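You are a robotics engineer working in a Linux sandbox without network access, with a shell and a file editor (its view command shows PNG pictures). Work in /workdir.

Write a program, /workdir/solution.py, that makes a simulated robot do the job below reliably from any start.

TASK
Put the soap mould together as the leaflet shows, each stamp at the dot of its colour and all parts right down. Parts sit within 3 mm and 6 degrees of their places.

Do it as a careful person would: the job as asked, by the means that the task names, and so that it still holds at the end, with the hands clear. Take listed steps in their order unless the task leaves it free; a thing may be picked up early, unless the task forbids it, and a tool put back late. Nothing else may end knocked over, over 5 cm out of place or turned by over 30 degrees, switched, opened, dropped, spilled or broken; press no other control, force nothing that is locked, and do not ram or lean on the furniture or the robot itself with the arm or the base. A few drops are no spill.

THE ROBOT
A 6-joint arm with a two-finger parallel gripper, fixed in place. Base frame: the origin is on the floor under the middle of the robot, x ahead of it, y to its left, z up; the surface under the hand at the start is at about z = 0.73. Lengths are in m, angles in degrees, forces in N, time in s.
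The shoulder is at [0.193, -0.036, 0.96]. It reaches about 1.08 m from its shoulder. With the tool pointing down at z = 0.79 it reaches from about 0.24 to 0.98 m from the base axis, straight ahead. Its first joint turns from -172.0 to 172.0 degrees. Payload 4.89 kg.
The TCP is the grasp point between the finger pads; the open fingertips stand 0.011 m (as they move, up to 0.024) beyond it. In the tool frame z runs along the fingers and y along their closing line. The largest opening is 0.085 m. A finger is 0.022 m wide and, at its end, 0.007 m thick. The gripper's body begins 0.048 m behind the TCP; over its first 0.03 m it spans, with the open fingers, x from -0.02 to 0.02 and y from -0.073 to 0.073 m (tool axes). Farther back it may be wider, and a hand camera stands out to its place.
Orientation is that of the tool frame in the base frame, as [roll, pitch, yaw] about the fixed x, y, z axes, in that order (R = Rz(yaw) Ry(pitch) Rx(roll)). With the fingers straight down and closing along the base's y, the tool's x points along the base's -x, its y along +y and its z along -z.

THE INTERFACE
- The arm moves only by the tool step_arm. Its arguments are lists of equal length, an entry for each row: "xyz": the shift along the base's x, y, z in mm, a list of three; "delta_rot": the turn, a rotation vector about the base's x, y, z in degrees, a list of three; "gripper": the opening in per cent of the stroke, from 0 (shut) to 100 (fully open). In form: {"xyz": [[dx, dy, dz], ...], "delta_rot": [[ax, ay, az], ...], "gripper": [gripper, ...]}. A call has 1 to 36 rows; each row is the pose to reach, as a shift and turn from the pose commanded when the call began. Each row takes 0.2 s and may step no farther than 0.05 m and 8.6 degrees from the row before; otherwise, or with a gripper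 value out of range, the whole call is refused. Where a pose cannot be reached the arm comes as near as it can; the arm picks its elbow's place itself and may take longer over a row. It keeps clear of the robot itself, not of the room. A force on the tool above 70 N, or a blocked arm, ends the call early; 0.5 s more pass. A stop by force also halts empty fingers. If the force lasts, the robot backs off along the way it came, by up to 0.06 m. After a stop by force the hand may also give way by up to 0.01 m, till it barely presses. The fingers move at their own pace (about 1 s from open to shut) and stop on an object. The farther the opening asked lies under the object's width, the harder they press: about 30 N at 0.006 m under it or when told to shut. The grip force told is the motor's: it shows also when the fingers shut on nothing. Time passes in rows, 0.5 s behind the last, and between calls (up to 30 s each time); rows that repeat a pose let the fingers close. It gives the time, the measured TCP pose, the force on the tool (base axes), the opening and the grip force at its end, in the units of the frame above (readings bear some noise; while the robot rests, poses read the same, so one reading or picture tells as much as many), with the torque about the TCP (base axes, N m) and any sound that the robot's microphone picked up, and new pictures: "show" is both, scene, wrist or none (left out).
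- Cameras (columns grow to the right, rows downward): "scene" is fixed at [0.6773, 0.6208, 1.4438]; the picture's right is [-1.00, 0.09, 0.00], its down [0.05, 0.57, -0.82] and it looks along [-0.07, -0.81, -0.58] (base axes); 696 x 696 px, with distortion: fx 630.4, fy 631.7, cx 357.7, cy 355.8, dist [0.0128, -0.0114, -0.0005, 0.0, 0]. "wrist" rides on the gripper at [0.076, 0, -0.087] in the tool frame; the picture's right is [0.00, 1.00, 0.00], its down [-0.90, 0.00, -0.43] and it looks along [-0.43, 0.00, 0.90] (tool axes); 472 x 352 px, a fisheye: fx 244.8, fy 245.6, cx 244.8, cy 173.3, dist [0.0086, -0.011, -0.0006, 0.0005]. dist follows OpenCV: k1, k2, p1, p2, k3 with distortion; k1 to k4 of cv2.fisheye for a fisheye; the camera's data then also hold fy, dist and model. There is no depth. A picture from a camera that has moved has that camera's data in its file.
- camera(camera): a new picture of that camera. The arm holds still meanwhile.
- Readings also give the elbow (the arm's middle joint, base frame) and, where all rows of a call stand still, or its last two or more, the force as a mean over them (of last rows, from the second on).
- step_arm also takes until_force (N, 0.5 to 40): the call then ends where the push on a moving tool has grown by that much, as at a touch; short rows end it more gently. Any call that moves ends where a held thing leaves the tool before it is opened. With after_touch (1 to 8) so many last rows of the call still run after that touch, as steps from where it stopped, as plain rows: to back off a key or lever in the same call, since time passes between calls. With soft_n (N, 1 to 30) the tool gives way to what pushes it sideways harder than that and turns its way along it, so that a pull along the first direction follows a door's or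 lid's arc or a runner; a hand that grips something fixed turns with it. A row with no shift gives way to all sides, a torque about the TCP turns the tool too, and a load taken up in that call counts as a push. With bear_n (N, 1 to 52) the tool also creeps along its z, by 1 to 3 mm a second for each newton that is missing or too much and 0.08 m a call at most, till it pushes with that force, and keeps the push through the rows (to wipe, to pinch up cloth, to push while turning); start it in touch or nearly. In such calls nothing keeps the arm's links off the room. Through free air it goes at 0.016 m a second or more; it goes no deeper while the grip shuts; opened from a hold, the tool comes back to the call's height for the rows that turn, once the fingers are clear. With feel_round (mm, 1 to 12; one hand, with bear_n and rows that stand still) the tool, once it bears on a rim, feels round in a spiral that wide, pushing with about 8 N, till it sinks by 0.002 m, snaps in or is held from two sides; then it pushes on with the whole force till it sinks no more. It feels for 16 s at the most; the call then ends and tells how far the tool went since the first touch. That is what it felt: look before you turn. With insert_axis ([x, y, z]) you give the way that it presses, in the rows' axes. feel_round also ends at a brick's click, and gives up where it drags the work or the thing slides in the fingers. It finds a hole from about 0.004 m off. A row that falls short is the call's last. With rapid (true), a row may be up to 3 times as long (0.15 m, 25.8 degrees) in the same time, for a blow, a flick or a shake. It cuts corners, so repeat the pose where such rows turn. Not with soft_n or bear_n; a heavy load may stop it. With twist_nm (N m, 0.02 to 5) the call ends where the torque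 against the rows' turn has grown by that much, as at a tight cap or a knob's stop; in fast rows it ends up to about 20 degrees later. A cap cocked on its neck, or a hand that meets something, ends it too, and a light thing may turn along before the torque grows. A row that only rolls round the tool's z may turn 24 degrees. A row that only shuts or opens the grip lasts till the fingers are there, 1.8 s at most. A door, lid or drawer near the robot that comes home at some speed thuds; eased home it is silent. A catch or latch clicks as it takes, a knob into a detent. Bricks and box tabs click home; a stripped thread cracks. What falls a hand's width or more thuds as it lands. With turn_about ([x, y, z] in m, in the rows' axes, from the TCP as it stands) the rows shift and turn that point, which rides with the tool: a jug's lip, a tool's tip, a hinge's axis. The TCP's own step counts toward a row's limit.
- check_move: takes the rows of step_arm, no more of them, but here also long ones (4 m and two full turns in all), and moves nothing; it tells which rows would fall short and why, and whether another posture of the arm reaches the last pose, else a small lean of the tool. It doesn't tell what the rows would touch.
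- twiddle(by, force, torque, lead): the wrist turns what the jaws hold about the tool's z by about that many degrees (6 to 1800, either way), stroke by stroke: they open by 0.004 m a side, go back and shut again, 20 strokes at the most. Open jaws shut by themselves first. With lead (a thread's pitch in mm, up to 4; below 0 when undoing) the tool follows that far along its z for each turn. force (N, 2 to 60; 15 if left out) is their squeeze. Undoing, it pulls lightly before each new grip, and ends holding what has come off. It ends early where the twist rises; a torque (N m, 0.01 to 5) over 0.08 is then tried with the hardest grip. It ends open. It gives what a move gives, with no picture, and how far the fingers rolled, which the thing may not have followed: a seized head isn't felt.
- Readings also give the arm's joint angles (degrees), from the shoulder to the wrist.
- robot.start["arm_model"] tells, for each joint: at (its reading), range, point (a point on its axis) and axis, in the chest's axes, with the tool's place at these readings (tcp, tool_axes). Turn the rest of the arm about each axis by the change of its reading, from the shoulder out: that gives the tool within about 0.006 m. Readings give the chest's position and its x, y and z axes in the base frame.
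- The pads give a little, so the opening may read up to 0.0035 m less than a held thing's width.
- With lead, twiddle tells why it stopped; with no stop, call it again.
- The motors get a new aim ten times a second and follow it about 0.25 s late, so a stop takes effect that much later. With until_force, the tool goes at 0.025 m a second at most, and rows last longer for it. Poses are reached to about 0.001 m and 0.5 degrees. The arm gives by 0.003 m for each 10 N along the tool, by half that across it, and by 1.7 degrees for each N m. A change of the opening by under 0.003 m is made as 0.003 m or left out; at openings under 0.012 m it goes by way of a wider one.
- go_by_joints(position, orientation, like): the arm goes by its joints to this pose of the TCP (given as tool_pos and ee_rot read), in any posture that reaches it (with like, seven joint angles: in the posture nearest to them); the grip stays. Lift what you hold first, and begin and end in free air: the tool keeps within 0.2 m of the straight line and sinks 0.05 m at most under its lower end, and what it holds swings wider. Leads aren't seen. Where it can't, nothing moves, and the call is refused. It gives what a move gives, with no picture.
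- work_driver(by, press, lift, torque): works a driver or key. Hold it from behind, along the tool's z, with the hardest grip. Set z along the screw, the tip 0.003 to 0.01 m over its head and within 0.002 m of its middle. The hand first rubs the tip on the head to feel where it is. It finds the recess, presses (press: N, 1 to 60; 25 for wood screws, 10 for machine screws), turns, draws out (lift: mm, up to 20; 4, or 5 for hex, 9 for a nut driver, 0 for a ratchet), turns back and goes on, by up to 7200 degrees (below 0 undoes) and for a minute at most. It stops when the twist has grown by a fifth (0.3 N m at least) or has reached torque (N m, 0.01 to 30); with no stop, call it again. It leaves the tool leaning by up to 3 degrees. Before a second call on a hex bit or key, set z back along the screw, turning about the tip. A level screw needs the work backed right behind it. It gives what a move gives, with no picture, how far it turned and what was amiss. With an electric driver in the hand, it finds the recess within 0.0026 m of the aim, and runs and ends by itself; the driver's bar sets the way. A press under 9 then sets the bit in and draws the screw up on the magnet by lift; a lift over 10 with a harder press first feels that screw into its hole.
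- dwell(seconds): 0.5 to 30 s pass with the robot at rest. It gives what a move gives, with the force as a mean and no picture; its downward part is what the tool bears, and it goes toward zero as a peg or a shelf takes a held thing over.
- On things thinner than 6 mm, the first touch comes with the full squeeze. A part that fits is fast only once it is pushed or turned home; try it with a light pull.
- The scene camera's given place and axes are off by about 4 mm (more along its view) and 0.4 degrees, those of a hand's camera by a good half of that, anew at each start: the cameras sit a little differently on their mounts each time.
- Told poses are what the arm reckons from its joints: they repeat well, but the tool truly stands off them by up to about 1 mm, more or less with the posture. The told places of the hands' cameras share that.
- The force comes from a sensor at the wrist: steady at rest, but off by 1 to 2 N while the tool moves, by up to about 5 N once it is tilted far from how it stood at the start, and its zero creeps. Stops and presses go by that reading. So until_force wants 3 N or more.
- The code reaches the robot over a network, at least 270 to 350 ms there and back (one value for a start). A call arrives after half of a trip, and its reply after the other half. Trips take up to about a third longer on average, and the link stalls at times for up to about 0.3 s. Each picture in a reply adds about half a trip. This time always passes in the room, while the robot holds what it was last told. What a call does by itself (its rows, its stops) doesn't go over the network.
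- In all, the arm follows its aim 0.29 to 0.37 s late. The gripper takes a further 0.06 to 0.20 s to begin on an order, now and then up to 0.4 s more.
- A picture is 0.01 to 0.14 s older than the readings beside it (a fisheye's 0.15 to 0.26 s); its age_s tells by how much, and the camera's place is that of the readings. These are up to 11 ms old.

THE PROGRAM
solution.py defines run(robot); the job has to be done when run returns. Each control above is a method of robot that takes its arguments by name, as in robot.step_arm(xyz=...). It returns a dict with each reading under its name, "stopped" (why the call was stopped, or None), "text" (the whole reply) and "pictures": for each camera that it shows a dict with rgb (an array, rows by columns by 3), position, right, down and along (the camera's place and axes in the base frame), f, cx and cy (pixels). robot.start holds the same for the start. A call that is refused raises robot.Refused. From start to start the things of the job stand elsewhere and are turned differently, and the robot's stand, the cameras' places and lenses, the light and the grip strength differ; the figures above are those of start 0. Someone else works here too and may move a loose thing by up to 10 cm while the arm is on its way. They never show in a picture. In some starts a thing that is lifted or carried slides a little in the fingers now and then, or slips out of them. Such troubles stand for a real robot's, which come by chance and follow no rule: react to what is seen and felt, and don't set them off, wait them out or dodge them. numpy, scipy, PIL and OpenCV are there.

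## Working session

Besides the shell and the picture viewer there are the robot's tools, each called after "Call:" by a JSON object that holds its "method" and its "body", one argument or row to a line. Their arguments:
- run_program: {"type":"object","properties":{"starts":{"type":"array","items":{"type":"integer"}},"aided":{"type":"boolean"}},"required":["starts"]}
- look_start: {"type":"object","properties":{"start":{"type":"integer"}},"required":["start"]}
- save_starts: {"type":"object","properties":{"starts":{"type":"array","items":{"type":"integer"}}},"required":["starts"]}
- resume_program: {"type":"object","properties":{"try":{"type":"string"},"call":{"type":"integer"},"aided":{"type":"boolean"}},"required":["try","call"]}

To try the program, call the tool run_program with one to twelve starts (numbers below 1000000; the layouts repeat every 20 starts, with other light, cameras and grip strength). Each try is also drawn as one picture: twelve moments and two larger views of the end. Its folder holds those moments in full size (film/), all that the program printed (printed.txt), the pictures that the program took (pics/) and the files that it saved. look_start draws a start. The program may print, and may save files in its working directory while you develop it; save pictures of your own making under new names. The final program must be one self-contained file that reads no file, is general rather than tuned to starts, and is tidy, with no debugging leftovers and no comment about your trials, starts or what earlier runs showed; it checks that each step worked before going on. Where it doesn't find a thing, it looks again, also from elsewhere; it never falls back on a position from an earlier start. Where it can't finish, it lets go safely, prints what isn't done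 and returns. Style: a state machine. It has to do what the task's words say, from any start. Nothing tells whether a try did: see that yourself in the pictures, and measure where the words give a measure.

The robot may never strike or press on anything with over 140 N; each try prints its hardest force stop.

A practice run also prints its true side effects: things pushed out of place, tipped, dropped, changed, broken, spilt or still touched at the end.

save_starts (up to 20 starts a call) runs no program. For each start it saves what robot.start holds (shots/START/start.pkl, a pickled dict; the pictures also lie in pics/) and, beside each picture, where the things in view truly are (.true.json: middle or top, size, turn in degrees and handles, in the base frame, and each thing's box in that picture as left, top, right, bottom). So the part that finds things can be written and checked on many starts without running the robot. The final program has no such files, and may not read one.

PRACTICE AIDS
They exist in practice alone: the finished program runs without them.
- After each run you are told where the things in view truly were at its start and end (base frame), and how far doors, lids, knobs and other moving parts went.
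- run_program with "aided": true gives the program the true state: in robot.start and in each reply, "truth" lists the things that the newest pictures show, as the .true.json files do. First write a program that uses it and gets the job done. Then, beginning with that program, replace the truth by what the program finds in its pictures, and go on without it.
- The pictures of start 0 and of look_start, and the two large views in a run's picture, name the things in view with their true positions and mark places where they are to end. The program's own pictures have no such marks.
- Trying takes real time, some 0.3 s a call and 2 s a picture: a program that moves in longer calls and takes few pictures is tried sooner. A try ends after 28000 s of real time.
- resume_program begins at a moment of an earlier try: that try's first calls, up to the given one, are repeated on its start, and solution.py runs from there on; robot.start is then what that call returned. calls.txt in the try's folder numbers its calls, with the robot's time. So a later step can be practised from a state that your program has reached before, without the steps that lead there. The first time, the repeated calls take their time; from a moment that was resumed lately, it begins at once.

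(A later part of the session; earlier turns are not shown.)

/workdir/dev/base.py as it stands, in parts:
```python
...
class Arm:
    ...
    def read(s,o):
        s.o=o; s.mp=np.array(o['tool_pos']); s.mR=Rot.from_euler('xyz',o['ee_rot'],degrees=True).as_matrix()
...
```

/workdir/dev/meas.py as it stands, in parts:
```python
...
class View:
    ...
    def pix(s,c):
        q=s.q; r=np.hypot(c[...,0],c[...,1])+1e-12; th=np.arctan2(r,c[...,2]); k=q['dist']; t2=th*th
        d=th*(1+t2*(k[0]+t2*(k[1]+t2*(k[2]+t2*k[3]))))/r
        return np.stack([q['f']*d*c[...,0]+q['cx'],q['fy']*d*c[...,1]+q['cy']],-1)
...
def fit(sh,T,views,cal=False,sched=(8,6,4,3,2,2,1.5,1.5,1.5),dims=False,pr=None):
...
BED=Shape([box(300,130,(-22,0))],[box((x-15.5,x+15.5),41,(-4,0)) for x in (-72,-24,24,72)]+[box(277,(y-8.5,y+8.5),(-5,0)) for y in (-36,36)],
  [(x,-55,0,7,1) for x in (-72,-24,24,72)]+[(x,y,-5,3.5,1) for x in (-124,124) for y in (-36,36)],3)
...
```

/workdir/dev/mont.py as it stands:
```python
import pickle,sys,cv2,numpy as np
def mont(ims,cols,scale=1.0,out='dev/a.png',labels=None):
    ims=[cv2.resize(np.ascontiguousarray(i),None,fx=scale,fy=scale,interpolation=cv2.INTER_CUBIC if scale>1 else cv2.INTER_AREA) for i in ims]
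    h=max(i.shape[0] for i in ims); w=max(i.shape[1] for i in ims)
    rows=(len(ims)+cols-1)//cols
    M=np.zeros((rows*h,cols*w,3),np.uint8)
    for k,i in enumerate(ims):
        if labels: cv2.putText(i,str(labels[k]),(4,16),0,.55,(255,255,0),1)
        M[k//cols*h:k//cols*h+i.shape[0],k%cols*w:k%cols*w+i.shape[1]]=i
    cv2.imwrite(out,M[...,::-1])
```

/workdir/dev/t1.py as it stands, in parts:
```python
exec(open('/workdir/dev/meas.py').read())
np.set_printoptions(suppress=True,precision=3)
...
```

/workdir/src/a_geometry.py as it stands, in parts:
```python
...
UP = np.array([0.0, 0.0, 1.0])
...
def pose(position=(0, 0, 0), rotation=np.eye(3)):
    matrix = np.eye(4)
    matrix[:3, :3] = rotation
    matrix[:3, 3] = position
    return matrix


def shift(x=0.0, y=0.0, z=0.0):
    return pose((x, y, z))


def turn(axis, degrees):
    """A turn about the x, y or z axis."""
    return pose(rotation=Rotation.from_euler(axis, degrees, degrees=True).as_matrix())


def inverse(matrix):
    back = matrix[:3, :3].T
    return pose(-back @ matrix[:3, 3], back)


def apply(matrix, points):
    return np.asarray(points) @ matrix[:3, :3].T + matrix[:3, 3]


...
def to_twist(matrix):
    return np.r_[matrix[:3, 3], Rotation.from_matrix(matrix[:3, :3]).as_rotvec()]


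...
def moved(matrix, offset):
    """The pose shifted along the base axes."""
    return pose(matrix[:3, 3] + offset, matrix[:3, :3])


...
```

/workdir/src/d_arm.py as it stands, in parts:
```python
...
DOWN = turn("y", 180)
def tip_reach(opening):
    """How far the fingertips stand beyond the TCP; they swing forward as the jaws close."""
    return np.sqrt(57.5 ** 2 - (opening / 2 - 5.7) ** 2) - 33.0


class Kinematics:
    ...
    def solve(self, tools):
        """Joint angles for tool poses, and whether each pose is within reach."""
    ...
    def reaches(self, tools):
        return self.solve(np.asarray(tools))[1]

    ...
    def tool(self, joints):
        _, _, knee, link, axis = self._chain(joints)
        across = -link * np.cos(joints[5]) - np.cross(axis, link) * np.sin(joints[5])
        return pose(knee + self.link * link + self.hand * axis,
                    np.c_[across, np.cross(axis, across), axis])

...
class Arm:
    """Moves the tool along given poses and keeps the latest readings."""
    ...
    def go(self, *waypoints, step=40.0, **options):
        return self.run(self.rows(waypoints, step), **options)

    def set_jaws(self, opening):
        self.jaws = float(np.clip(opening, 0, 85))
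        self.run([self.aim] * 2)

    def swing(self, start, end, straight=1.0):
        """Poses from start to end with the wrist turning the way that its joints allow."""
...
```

```bash
cd /workdir
cat src/a_geometry.py src/d_arm.py > solution.py; cat >> solution.py <<'EOF'
import pickle
def run(robot):
    np.set_printoptions(suppress=True,precision=2,linewidth=150)
    a=Arm(robot); log=[]
    def shot(tag,cam='wrist'):
        o=robot.camera(camera=cam); log.append((tag,o,a.tool.copy(),a.opening)); return o
    def get(n,i=0):
        t=[v for v in robot.camera(camera='scene')['truth'] if n in v['name']][i]
        return shift(*(np.array(t['centre'])*1000))@turn('z',t['yaw'])
    def travel(T):
        if not a.go(*a.swing(a.aim,T,0.5)): print('travel stop',a.reply['stopped'])
    sc=robot.start['pictures']['scene']; eye=sc['position']*1000; al=sc['along']
    home=shift(450,-100,1050)@DOWN
    travel(home)
    for name,i,yaw,w,ztip in (('yellow',0,0,54,-1),('red',0,0,17,20),('short',0,90,12,5),('yoke',0,90,12,7)):
        P=get(name,i)
        c=[P@turn('z',yaw+k)@shift(0,0,ztip+tip_reach(w))@DOWN for k in (0,180)]
        G=min(c,key=lambda g:abs(a.model.solve(g)[0][5]))
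        travel(moved(G,UP*130)); a.set_jaws(w+20); a.go(moved(G,UP*30)); a.go(G,step=5,until_force=6)
        a.set_jaws(max(0,w-8)); print(name,a.opening,a.squeeze); G=a.aim.copy()
        a.go(moved(G,UP*40),step=10); print(a.reply['stopped'],a.opening,a.reply['text'][-150:] if a.reply['stopped'] else ''); shot(name+' held'); a.go(moved(G,UP*130))
        travel(home); n=0
        h=np.degrees(np.arctan2(-al[1],-al[0]))
        for tilt,yw in ((125,0),(35,0),(35,90),(35,-90),(35,180)):
            for sw in (0,):
                T=shift(*(eye+al*175))@turn('z',h)@turn('y',-tilt)@DOWN@turn('z',yw)@shift(0,0,-35)
                if tilt==35:
                    side=np.cross(al,UP); side/=np.linalg.norm(side); T=shift(*(eye+al*150))@pose(rotation=np.c_[al,np.cross(side,al),side])@turn('z',yw)@shift(0,0,-35)
                    if not a.model.reaches(T): T=shift(*(eye+al*150))@pose(rotation=np.c_[al,np.cross(-side,al),-side])@turn('z',yw)@shift(0,0,-35)
                if not a.model.reaches(T) or yw==180 or (tilt==125 and name!='yellow'): continue
                travel(T); shot(name,'scene')
        travel(home); travel(moved(G,UP*130)); a.go(moved(G,UP*45)); a.go(G,step=5,until_force=5); a.set_jaws(w+20); a.go(moved(G,UP*130)); travel(home)
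    pickle.dump(log,open('log.pkl','wb'))
EOF
```

```text
(no output)
```

Call:
{"method": "run_program", "body": {
  "starts": [0],
  "aided": true
}}

```text
start 0: the program ran to its end; ended at 269 s after 95 calls; force stops 0; side effects: none; picture: runs/006_start0/film.png
truly, at the start (base frame, m): soap mould bed middle [0.536, -0.333, 0.741], turned -133.0 degrees; purple soap stamp middle [0.205, -0.549, 0.749], turned -25.0 degrees; green soap stamp middle [0.285, -0.34, 0.747], turned -65.0 degrees; yellow soap stamp middle [0.296, -0.458, 0.749], turned -45.0 degrees; pink soap stamp middle [0.147, -0.457, 0.749], turned -150.0 degrees; long mould wall middle [0.86, -0.007, 0.761], turned 102.0 degrees; short mould wall middle [0.676, -0.116, 0.762], turned -25.0 degrees; brass yoke middle [0.506, -0.147, 0.746], turned 177.0 degrees; long mould wall middle [0.746, -0.066, 0.764], turned -41.0 degrees; short mould wall middle [0.732, -0.341, 0.75], turned -85.0 degrees; brass yoke middle [0.823, -0.217, 0.752], turned 0.0 degrees; white divider middle [0.368, -0.502, 0.77], turned -135.0 degrees; white divider middle [0.322, -0.548, 0.77], turned -135.0 degrees; white divider middle [0.276, -0.594, 0.77], turned -135.0 degrees; red locking pin middle [0.436, -0.547, 0.777], turned -135.0 degrees; red locking pin middle [0.398, -0.585, 0.777], turned -135.0 degrees
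truly, at the end (base frame, m): soap mould bed middle [0.536, -0.333, 0.741], turned -133.0 degrees; purple soap stamp middle [0.205, -0.549, 0.749], turned -25.0 degrees; green soap stamp middle [0.286, -0.34, 0.747], turned -65.0 degrees; yellow soap stamp middle [0.296, -0.458, 0.749], turned -45.0 degrees; pink soap stamp middle [0.147, -0.457, 0.749], turned -150.0 degrees; long mould wall middle [0.86, -0.007, 0.761], turned 102.0 degrees; short mould wall middle [0.675, -0.118, 0.762], turned -25.0 degrees; brass yoke middle [0.506, -0.145, 0.746], turned 177.0 degrees; long mould wall middle [0.746, -0.066, 0.764], turned -41.0 degrees; short mould wall middle [0.732, -0.341, 0.75], turned -85.0 degrees; brass yoke middle [0.823, -0.217, 0.752], turned 0.0 degrees; white divider middle [0.368, -0.502, 0.77], turned -135.0 degrees; white divider middle [0.322, -0.548, 0.77], turned -135.0 degrees; white divider middle [0.276, -0.594, 0.77], turned -135.0 degrees; red locking pin middle [0.436, -0.547, 0.777], turned -135.0 degrees; red locking pin middle [0.398, -0.585, 0.777], turned -135.0 degrees
yellow 54.0 29.4
None 54.0 
red 16.8 29.7
None 16.8 
short 12.0 22.9
None 12.0 
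yoke 12.0 21.8
None 12.0
```

```bash
cd /workdir && python3 -c "
import sys; sys.path.insert(0,'dev')
from mont import *
L=pickle.load(open('runs/006_start0/log.pkl','rb'))
S=[l for l in L if 'scene' in l[1]['pictures']]; print([l[0] for l in S])
W=[l for l in L if 'wrist' in l[1]['pictures']]
mont([l[1]['pictures']['scene']['rgb'][160:560,150:550] for l in S]+[cv2.resize(l[1]['pictures']['wrist']['rgb'][100:300,145:345],(400,400),interpolation=2) for l in W[:2]],4,1.0,labels=[l[0] for l in S+W])
"
```

```text
['yellow', 'yellow', 'yellow', 'yellow', 'red', 'red', 'red', 'short', 'short', 'short', 'yoke', 'yoke', 'yoke']
```

View /workdir/dev/a.png

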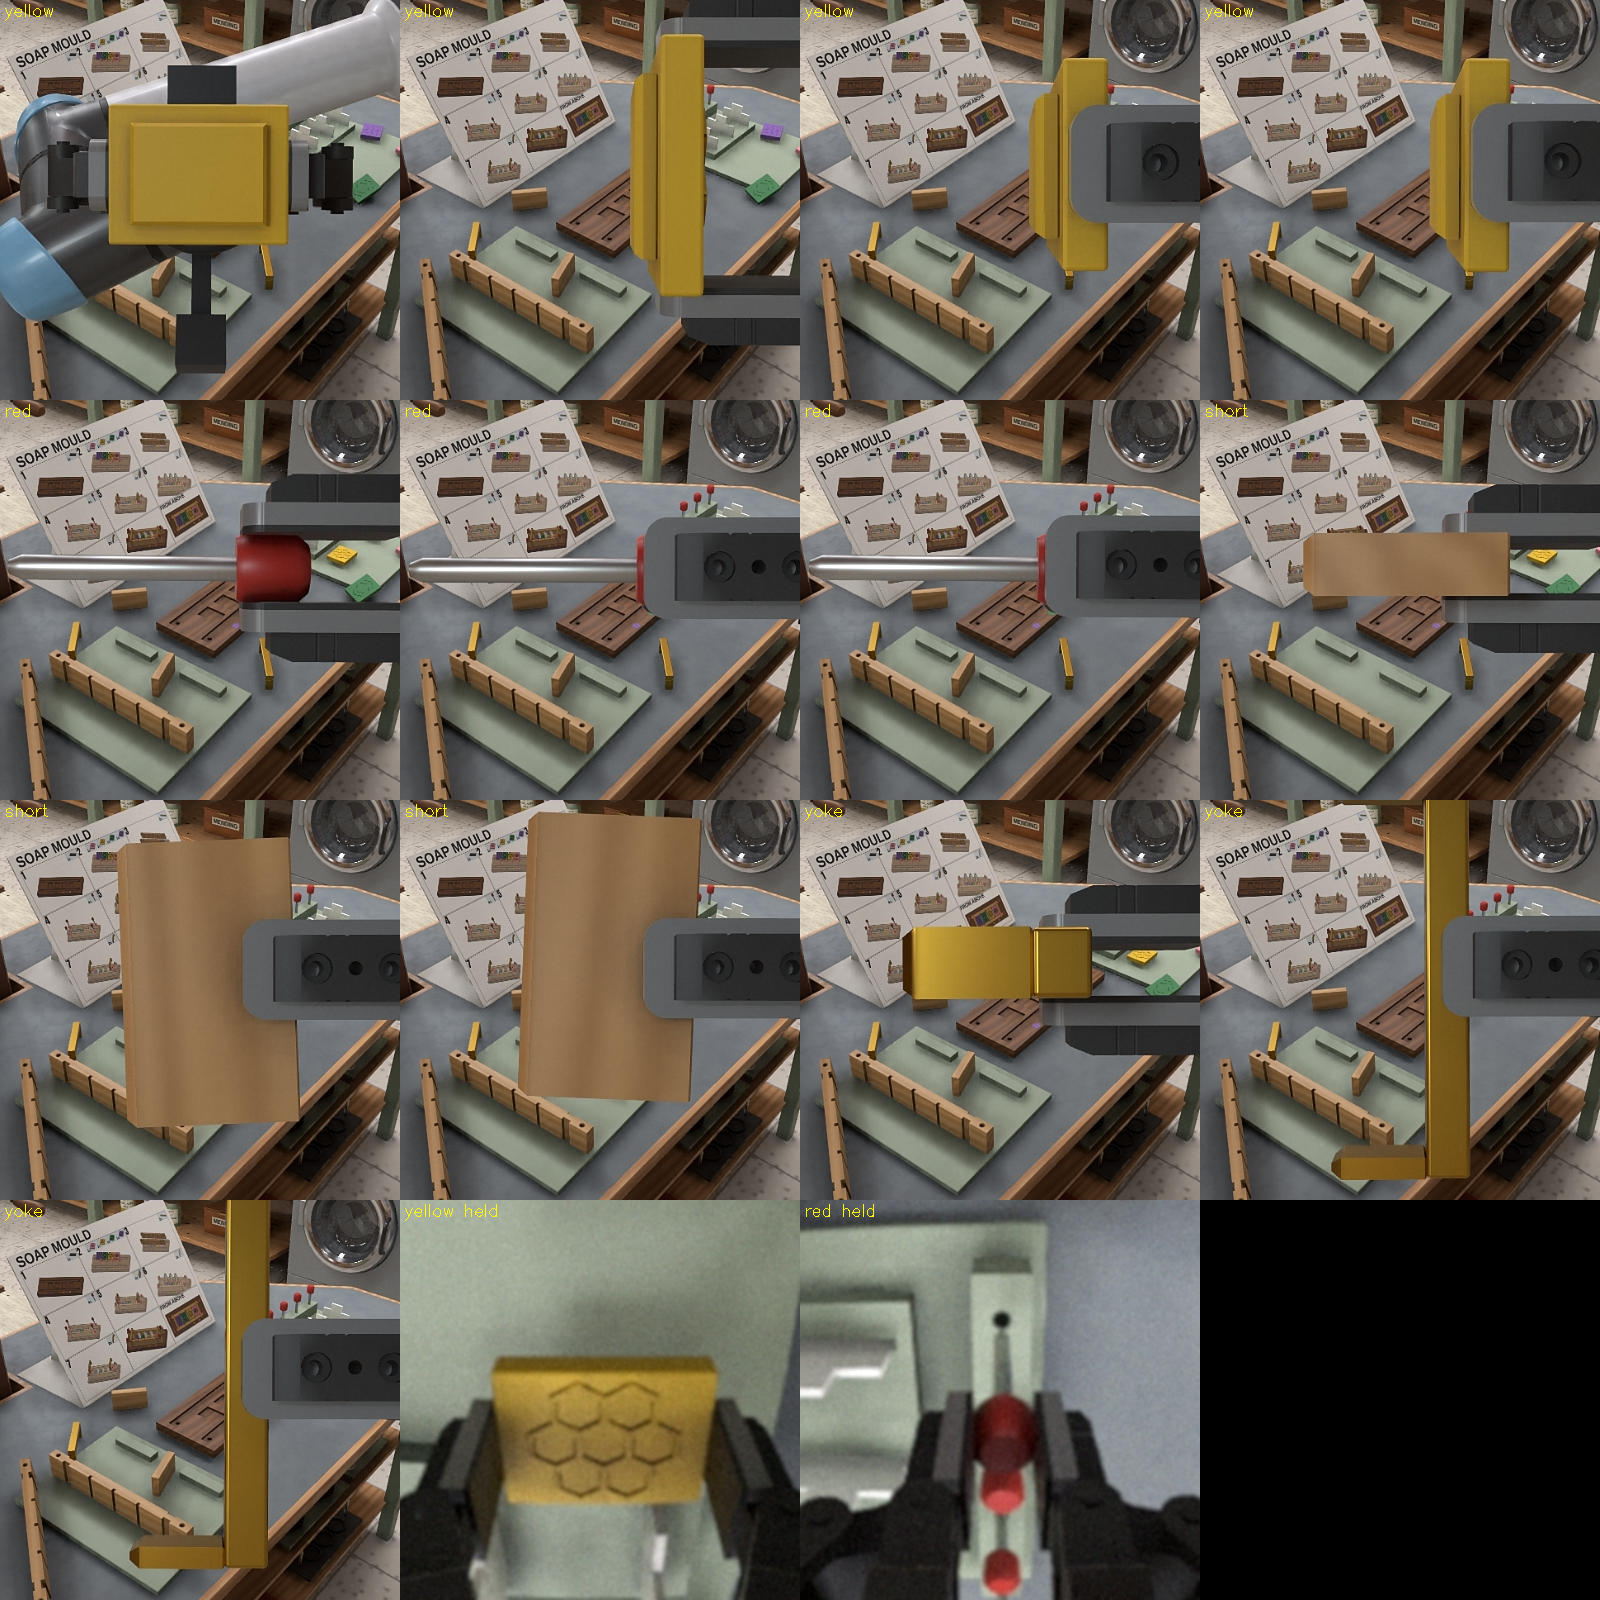

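```bash
cd /workdir
cat > dev/t2.py <<'EOF'
exec(open('/workdir/dev/meas.py').read())
np.set_printoptions(suppress=True,precision=2)
from mont import mont
import glob
L=pickle.load(open('runs/006_start0/log.pkl','rb'))
im=[l for l in L if l[0]=='red'][0][1]['pictures']['scene']['rgb'][160:560,150:550].astype(int)
red=(im[...,0]>1.8*im[...,1])&(im[...,0]>50); red[:125]=0; red[210:]=0; red[:,:225]=0; red[:,320:]=0
print([(x,int(red[:,x].sum())) for x in range(234,316,5)])
for s in (12,13,9):
    st,L=pickle.load(open(f'runs/005_start{s}/log.pkl','rb'))
    seen={}
    for tag,o,T,op in L:
        for t in o['truth']: seen.setdefault(t['name'],t)
    print([ (k,v['centre'],v['size'],v['yaw'],v['foot_top_z']) for k,v in seen.items() if 'mould wall' not in k and 'soap' not in k and 'yoke' not in k and 'divider' not in k and 'pin' not in k])
    if s==9: break
st,L=pickle.load(open(f'runs/005_start9/log.pkl','rb'))
V=[View(o['pictures']['wrist']) for t,o,_,_ in L]
T=fit(BED,shift(703,-357,752)@turn('z',-133),V[:3],True,sched=(10,8,8,6,4,3,2,2,1.5,1.5,1.5)); d=V[0].d; print(to_twist(d))
for v in V: v.d=d
def ortho(v,F,xr,yr,res=.5):
    X,Y=np.meshgrid(np.arange(*xr,res),np.arange(*yr,res))
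    uv=v.pix(apply(inverse(v.T)@F,np.stack([X,Y,0*X],-1))).astype('f'); im=cv2.remap(v.rgb,uv[...,0],uv[...,1],2)
    for x in range(xr[0],xr[1],20): c=int((x-xr[0])/res); im[::8,c]=255; cv2.putText(im,str(x),(c+2,12),0,.33,(255,0,0),1)
    for y in range(yr[0],yr[1],20): c=int((y-yr[0])/res); im[c,::8]=255; cv2.putText(im,str(y),(2,c+10),0,.33,(255,0,0),1)
    return im
print([(i,l[0]) for i,l in enumerate(L)])
mont([ortho(V[4],shift(499,-583,742)@turn('z',-135),(-140,140),(-220,120),.45),ortho(V[9],shift(916,-103,742)@turn('z',-135),(-100,180),(-160,180),.45)],2)
EOF
python3 dev/t2.py
```

```text
[(234, 0), (239, 59), (244, 56), (249, 59), (254, 61), (259, 59), (264, 59), (269, 58), (274, 58), (279, 55), (284, 55), (289, 54), (294, 51), (299, 49), (304, 41), (309, 30), (314, 0)]
[]
[]
[]
n 2387 rms 0.283 pos [ 702.78 -357.15  752.  ] rpy [  -0.    -0.  -133.5]
[ 1.88  1.41 -1.36  0.   -0.01  0.  ]
[(0, 'cal'), (1, 'cal'), (2, 'cal'), (3, 'survey'), (4, 'survey'), (5, 'survey'), (6, 'survey'), (7, 'survey'), (8, 'survey'), (9, 'survey'), (10, 'survey'), (11, 'survey'), (12, 'survey'), (13, 'long mould wall'), (14, 'long mould wall'), (15, 'long mould wall'), (16, 'long mould wall'), (17, 'short mould wall'), (18, 'short mould wall'), (19, 'brass yoke'), (20, 'brass yoke'), (21, 'short mould wall'), (22, 'short mould wall'), (23, 'brass yoke'), (24, 'brass yoke'), (25, 'purple soap stamp'), (26, 'purple soap stamp'), (27, 'green soap stamp'), (28, 'green soap stamp'), (29, 'red locking pin'), (30, 'red locking pin'), (31, 'white divider'), (32, 'white divider')]
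```

View /workdir/dev/a.png

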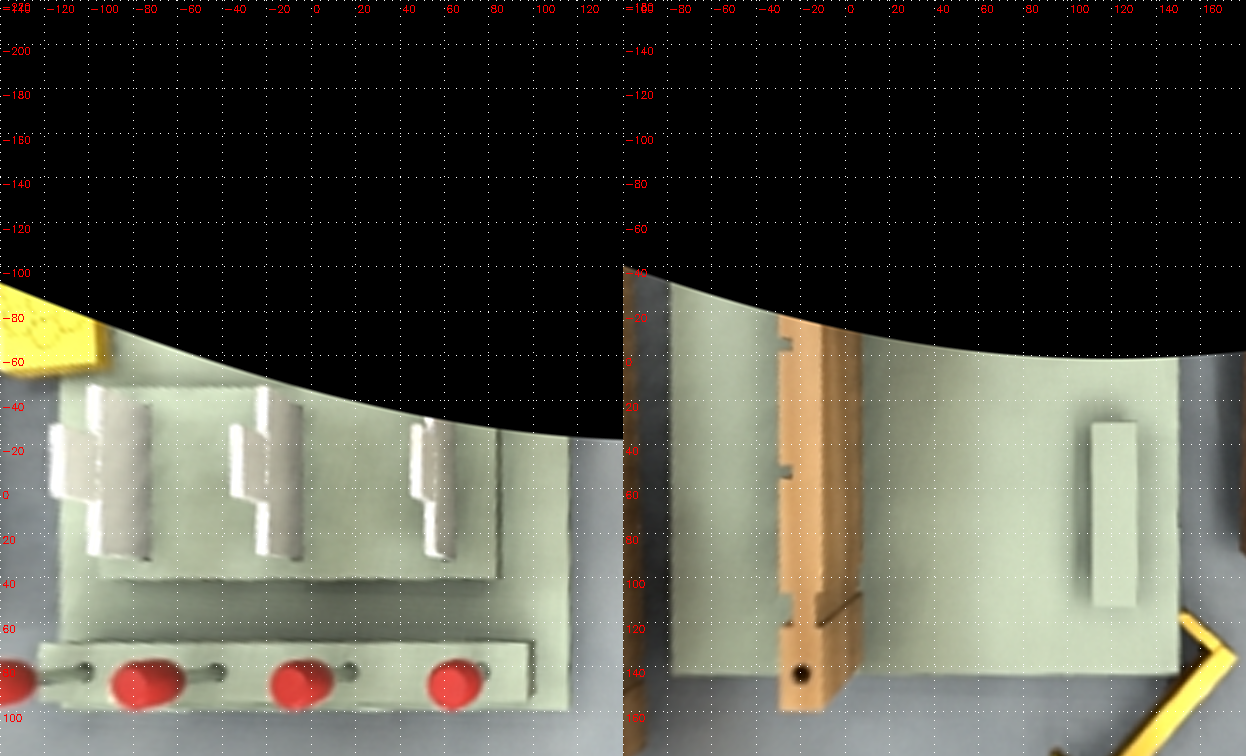

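```bash
cd /workdir && ls -la . src dev runs && cat src/a_geometry.py && cat src/d_arm.py
```

```text
.:
total 48
drwxr-xr-x  8 agent agent  4096 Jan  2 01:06 .
drwxr-xr-x 22 root  root   4096 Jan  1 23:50 ..
drwxr-xr-x  2 agent agent  4096 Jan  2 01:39 dev
drwxr-xr-x  2 agent agent  4096 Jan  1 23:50 pics
drwxr-xr-x 14 agent agent  4096 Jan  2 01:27 runs
drwxr-xr-x 22 agent agent  4096 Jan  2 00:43 shots
-rw-r--r--  1 agent agent 11714 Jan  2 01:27 solution.py
drwxr-xr-x  2 agent agent  4096 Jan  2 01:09 src
drwxr-xr-x  3 agent agent  4096 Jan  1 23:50 start0

dev:
total 16344
drwxr-xr-x 2 agent agent    4096 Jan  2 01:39 .
drwxr-xr-x 8 agent agent    4096 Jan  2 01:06 ..
-rw-r--r-- 1 agent agent  560196 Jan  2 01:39 a.png
-rw-r--r-- 1 agent agent 2282642 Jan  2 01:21 b.png
-rw-r--r-- 1 agent agent    1586 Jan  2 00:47 base.py
-rw-r--r-- 1 agent agent    1512 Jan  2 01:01 geo.py
-rw-r--r-- 1 agent agent 2753807 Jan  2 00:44 m0.png
-rw-r--r-- 1 agent agent 2600193 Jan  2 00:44 m1.png
-rw-r--r-- 1 agent agent 2803571 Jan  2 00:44 m2.png
-rw-r--r-- 1 agent agent 2918497 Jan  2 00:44 m3.png
-rw-r--r-- 1 agent agent 2728309 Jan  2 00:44 m4.png
-rw-r--r-- 1 agent agent    5475 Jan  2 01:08 meas.py
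-rw-r--r-- 1 agent agent     591 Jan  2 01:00 mont.py
-rw-r--r-- 1 agent agent    3087 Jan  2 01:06 shape0.py
-rw-r--r-- 1 agent agent    1539 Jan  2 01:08 t1.py
-rw-r--r-- 1 agent agent    1731 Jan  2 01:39 t2.py
-rw-r--r-- 1 agent agent   31139 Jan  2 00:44 truths.txt

runs:
total 56
drwxr-xr-x 14 agent agent 4096 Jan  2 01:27 .
drwxr-xr-x  8 agent agent 4096 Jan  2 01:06 ..
drwxr-xr-x  3 agent agent 4096 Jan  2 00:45 002_start2
drwxr-xr-x  4 agent agent 4096 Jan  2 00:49 003_start2
drwxr-xr-x  4 agent agent 4096 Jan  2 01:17 004_start0
drwxr-xr-x  4 agent agent 4096 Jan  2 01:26 005_start12
drwxr-xr-x  4 agent agent 4096 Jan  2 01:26 005_start13
drwxr-xr-x  4 agent agent 4096 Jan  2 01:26 005_start15
drwxr-xr-x  4 agent agent 4096 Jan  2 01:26 005_start17
drwxr-xr-x  4 agent agent 4096 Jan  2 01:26 005_start18
drwxr-xr-x  4 agent agent 4096 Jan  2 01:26 005_start3
drwxr-xr-x  4 agent agent 4096 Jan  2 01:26 005_start6
drwxr-xr-x  4 agent agent 4096 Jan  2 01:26 005_start9
drwxr-xr-x  4 agent agent 4096 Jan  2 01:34 006_start0

src:
total 20
drwxr-xr-x 2 agent agent 4096 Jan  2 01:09 .
drwxr-xr-x 8 agent agent 4096 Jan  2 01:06 ..
-rw-r--r-- 1 agent agent 2478 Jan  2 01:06 a_geometry.py
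-rw-r--r-- 1 agent agent 7010 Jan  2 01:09 d_arm.py
"""Puts the soap mould together as its leaflet shows.

The hand camera is calibrated on the mould bed. Every thing is found by its colour and then
placed exactly by fitting the edges of its shape. A state machine takes the parts in the
leaflet's order, turns over or fetches those that cannot be taken as they lie, lines each one up
with its seat by sight, lowers it under a force guard and checks it before going on.

Lengths are in mm. A pose is a 4 x 4 matrix.
"""
import itertools
from dataclasses import dataclass, field

import cv2
import numpy as np
from scipy import ndimage
from scipy.spatial import cKDTree
from scipy.spatial.transform import Rotation

UP = np.array([0.0, 0.0, 1.0])


# ---------------------------------------------------------------- poses

def pose(position=(0, 0, 0), rotation=np.eye(3)):
    matrix = np.eye(4)
    matrix[:3, :3] = rotation
    matrix[:3, 3] = position
    return matrix


def shift(x=0.0, y=0.0, z=0.0):
    return pose((x, y, z))


def turn(axis, degrees):
    """A turn about the x, y or z axis."""
    return pose(rotation=Rotation.from_euler(axis, degrees, degrees=True).as_matrix())


def inverse(matrix):
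    back = matrix[:3, :3].T
    return pose(-back @ matrix[:3, 3], back)


def apply(matrix, points):
    return np.asarray(points) @ matrix[:3, :3].T + matrix[:3, 3]


def from_twist(twist):
    """The pose of a shift and a rotation vector."""
    return pose(twist[:3], cv2.Rodrigues(np.array(twist[3:], float))[0])


def to_twist(matrix):
    return np.r_[matrix[:3, 3], Rotation.from_matrix(matrix[:3, :3]).as_rotvec()]


def gap_between(first, second):
    """The distance and the angle in degrees from one pose to another."""
    cosine = (np.sum(first[:3, :3] * second[:3, :3]) - 1) / 2
    return (np.linalg.norm(first[:3, 3] - second[:3, 3]),
            np.degrees(np.arccos(np.clip(cosine, -1, 1))))


def heading(matrix):
    return np.degrees(np.arctan2(matrix[1, 0], matrix[0, 0]))


def unit(vectors):
    return vectors / (np.linalg.norm(vectors, axis=-1, keepdims=True) + 1e-12)


def moved(matrix, offset):
    """The pose shifted along the base axes."""
    return pose(matrix[:3, 3] + offset, matrix[:3, :3])


def box(x, y, z):
    """Low and high corner of a box; a single number stands for a width about zero."""
    return np.array([(-s / 2, s / 2) if np.isscalar(s) else sorted(s) for s in (x, y, z)], float).T


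def corners(bounds):
    return np.array(list(itertools.product(*bounds.T)))


# ---------------------------------------------------------------- the arm

DOWN = turn("y", 180)


def tip_reach(opening):
    """How far the fingertips stand beyond the TCP; they swing forward as the jaws close."""
    return np.sqrt(57.5 ** 2 - (opening / 2 - 5.7) ** 2) - 33.0


class Kinematics:
    """Closed-form model of the arm with the elbow up, its lengths taken from the robot's own data."""

    def __init__(self, start):
        model = start["arm_model"]
        points = np.array(model["point"]) * 1000
        side = np.array(model["axis"][1])
        self.base = np.array(start["chest position"]) * 1000 + points[0]
        self.upper, self.fore = (np.linalg.norm(np.cross(points[j] - points[i], side))
                                 for i, j in ((1, 3), (3, 4)))
        self.offset = (points[5] - points[0]) @ side
        self.link = abs((points[6] - points[5]) @ np.array(model["axis"][5]))
        self.hand = (np.array(model["tcp"]) * 1000 - points[5]) @ np.array(model["axis"][6])
        limits = np.delete(np.array(model["range"]), 2, 0) + [4, -4]
        limits[2, 0], limits[4] = 14, (25, 155)
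        self.limits = np.radians(limits)

    def _plane(self, first):
        zero = np.zeros_like(first)
        return (np.stack([np.cos(first), np.sin(first), zero], -1),
                np.stack([-np.sin(first), np.cos(first), zero], -1))

    def solve(self, tools):
        """Joint angles for tool poses, and whether each pose is within reach."""
        across, axis = tools[..., :3, 0], tools[..., :3, 2]
        wrist = tools[..., :3, 3] - self.hand * axis - self.base
        radius = np.maximum(np.hypot(wrist[..., 0], wrist[..., 1]), self.offset)
        first = np.arctan2(wrist[..., 1], wrist[..., 0]) - np.arcsin(self.offset / radius)
        out, side = self._plane(first)
        link = unit(np.cross(axis, side))
        end = wrist - self.link * link
        far, high = np.sum(end * out, -1), end[..., 2]
        bend = np.arccos(np.clip((far ** 2 + high ** 2 - self.upper ** 2 - self.fore ** 2)
                                 / (2 * self.upper * self.fore), -1, 1))
        second = np.arctan2(far, high) - np.arctan2(self.fore * np.sin(bend),
                                                    self.upper + self.fore * np.cos(bend))
        fourth = second + bend - np.arctan2(-link[..., 2], np.sum(link * out, -1))
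        fifth = np.arccos(np.clip(np.sum(axis * side, -1), -1, 1))
        sixth = np.arctan2(np.sum(np.cross(across, link) * axis, -1), -np.sum(link * across, -1))
        joints = np.stack([first, second, bend, fourth, fifth, sixth], -1)
        within = np.all((joints > self.limits[:, 0]) & (joints < self.limits[:, 1]), -1)
        return joints, within & (far > 230)

    def reaches(self, tools):
        return self.solve(np.asarray(tools))[1]

    def _chain(self, joints):
        out, side = self._plane(joints[0])

        def leaning(angle):
            return np.sin(angle) * out + np.cos(angle) * UP

        elbow = self.base + self.upper * leaning(joints[1])
        end = elbow + self.fore * leaning(joints[1] + joints[2])
        link = leaning(joints[1] + joints[2] - joints[3] + np.pi / 2)
        axis = np.sin(joints[4]) * np.cross(side, link) + np.cos(joints[4]) * side
        return elbow, end, end + self.offset * side, link, axis

    def tool(self, joints):
        _, _, knee, link, axis = self._chain(joints)
        across = -link * np.cos(joints[5]) - np.cross(axis, link) * np.sin(joints[5])
        return pose(knee + self.link * link + self.hand * axis,
                    np.c_[across, np.cross(axis, across), axis])

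    def balls(self, tool):
        """Centres and radii of balls that enclose the forearm and the wrist."""
        elbow, end, knee, link, axis = self._chain(self.solve(tool)[0])
        wrist = knee + self.link * link
        centres = np.vstack([np.linspace(elbow, end, 7), np.linspace(end, knee, 3)[1:],
                             [knee - 20 * link, wrist, wrist + 50 * axis, wrist + 95 * axis]])
        return centres, np.r_[np.full(11, 58.0), 52, 48, 44]


class Arm:
    """Moves the tool along given poses and keeps the latest readings."""

    def __init__(self, robot):
        self.robot = robot
        self.model = Kinematics(robot.start)
        self._read(robot.start)
        self.aim = self.tool.copy()
        self.jaws = 85.0

    def _read(self, reply):
        rotation = Rotation.from_euler("xyz", reply["ee_rot"], degrees=True).as_matrix()
        self.tool = pose(np.array(reply["tool_pos"]) * 1000, rotation)
        self.force = np.array(reply["ft_force"])
        self.moment = np.array(reply["moment"])
        self.opening = reply["opening"] * 1000
        self.squeeze = reply["gripper_force"]
        self.reply = reply

    def run(self, rows, **options):
        """Steps through the poses; says whether the last one was reached without a stop."""
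        for start in range(0, len(rows), 36):
            chunk = np.array(rows[start:start + 36])
            turns = Rotation.from_matrix(chunk[:, :3, :3] @ self.aim[:3, :3].T)
            self._read(self.robot.step_arm(xyz=(chunk[:, :3, 3] - self.aim[:3, 3]).tolist(),
                                           delta_rot=turns.as_rotvec(degrees=True).tolist(),
                                           gripper=[self.jaws / 0.85] * len(chunk), **options))
            distance, angle = gap_between(self.tool, chunk[-1])
            if self.reply["stopped"] or distance > 8 or angle > 4:
                self.aim = self.tool.copy()
                return False
            self.aim = chunk[-1]
        return True

    def rows(self, waypoints, step):
        """Rows along straight legs through the waypoints, easing in and out of each leg."""
        rows, here = [], self.aim
        for there in waypoints:
            twist = to_twist(inverse(here) @ there)
            length = max(np.linalg.norm(twist[:3]), np.degrees(np.linalg.norm(twist[3:])) * 5.5)
            count = int(np.ceil(length / step + 1e-9))
            rows += [here @ from_twist(twist * (i + 1) / count) for i in range(count)]
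            here = there
        return rows

    def go(self, *waypoints, step=40.0, **options):
        return self.run(self.rows(waypoints, step), **options)

    def set_jaws(self, opening):
        self.jaws = float(np.clip(opening, 0, 85))
        self.run([self.aim] * 2)

    def swing(self, start, end, straight=1.0):
        """Poses from start to end with the wrist turning the way that its joints allow."""
        first, last = self.model.solve(np.array([start, end]))[0]
        count = int(max(gap_between(start, end)[0] / 36, np.degrees(abs(last - first).max()) / 6.5)) + 1
        path = []
        for share in np.arange(1, count) / count:
            tool = self.model.tool(first + share * (last - first))
            line = start[:3, 3] + share * (end[:3, 3] - start[:3, 3])
            path.append(moved(tool, straight * (line - tool[:3, 3])))
        return path + [end]
```

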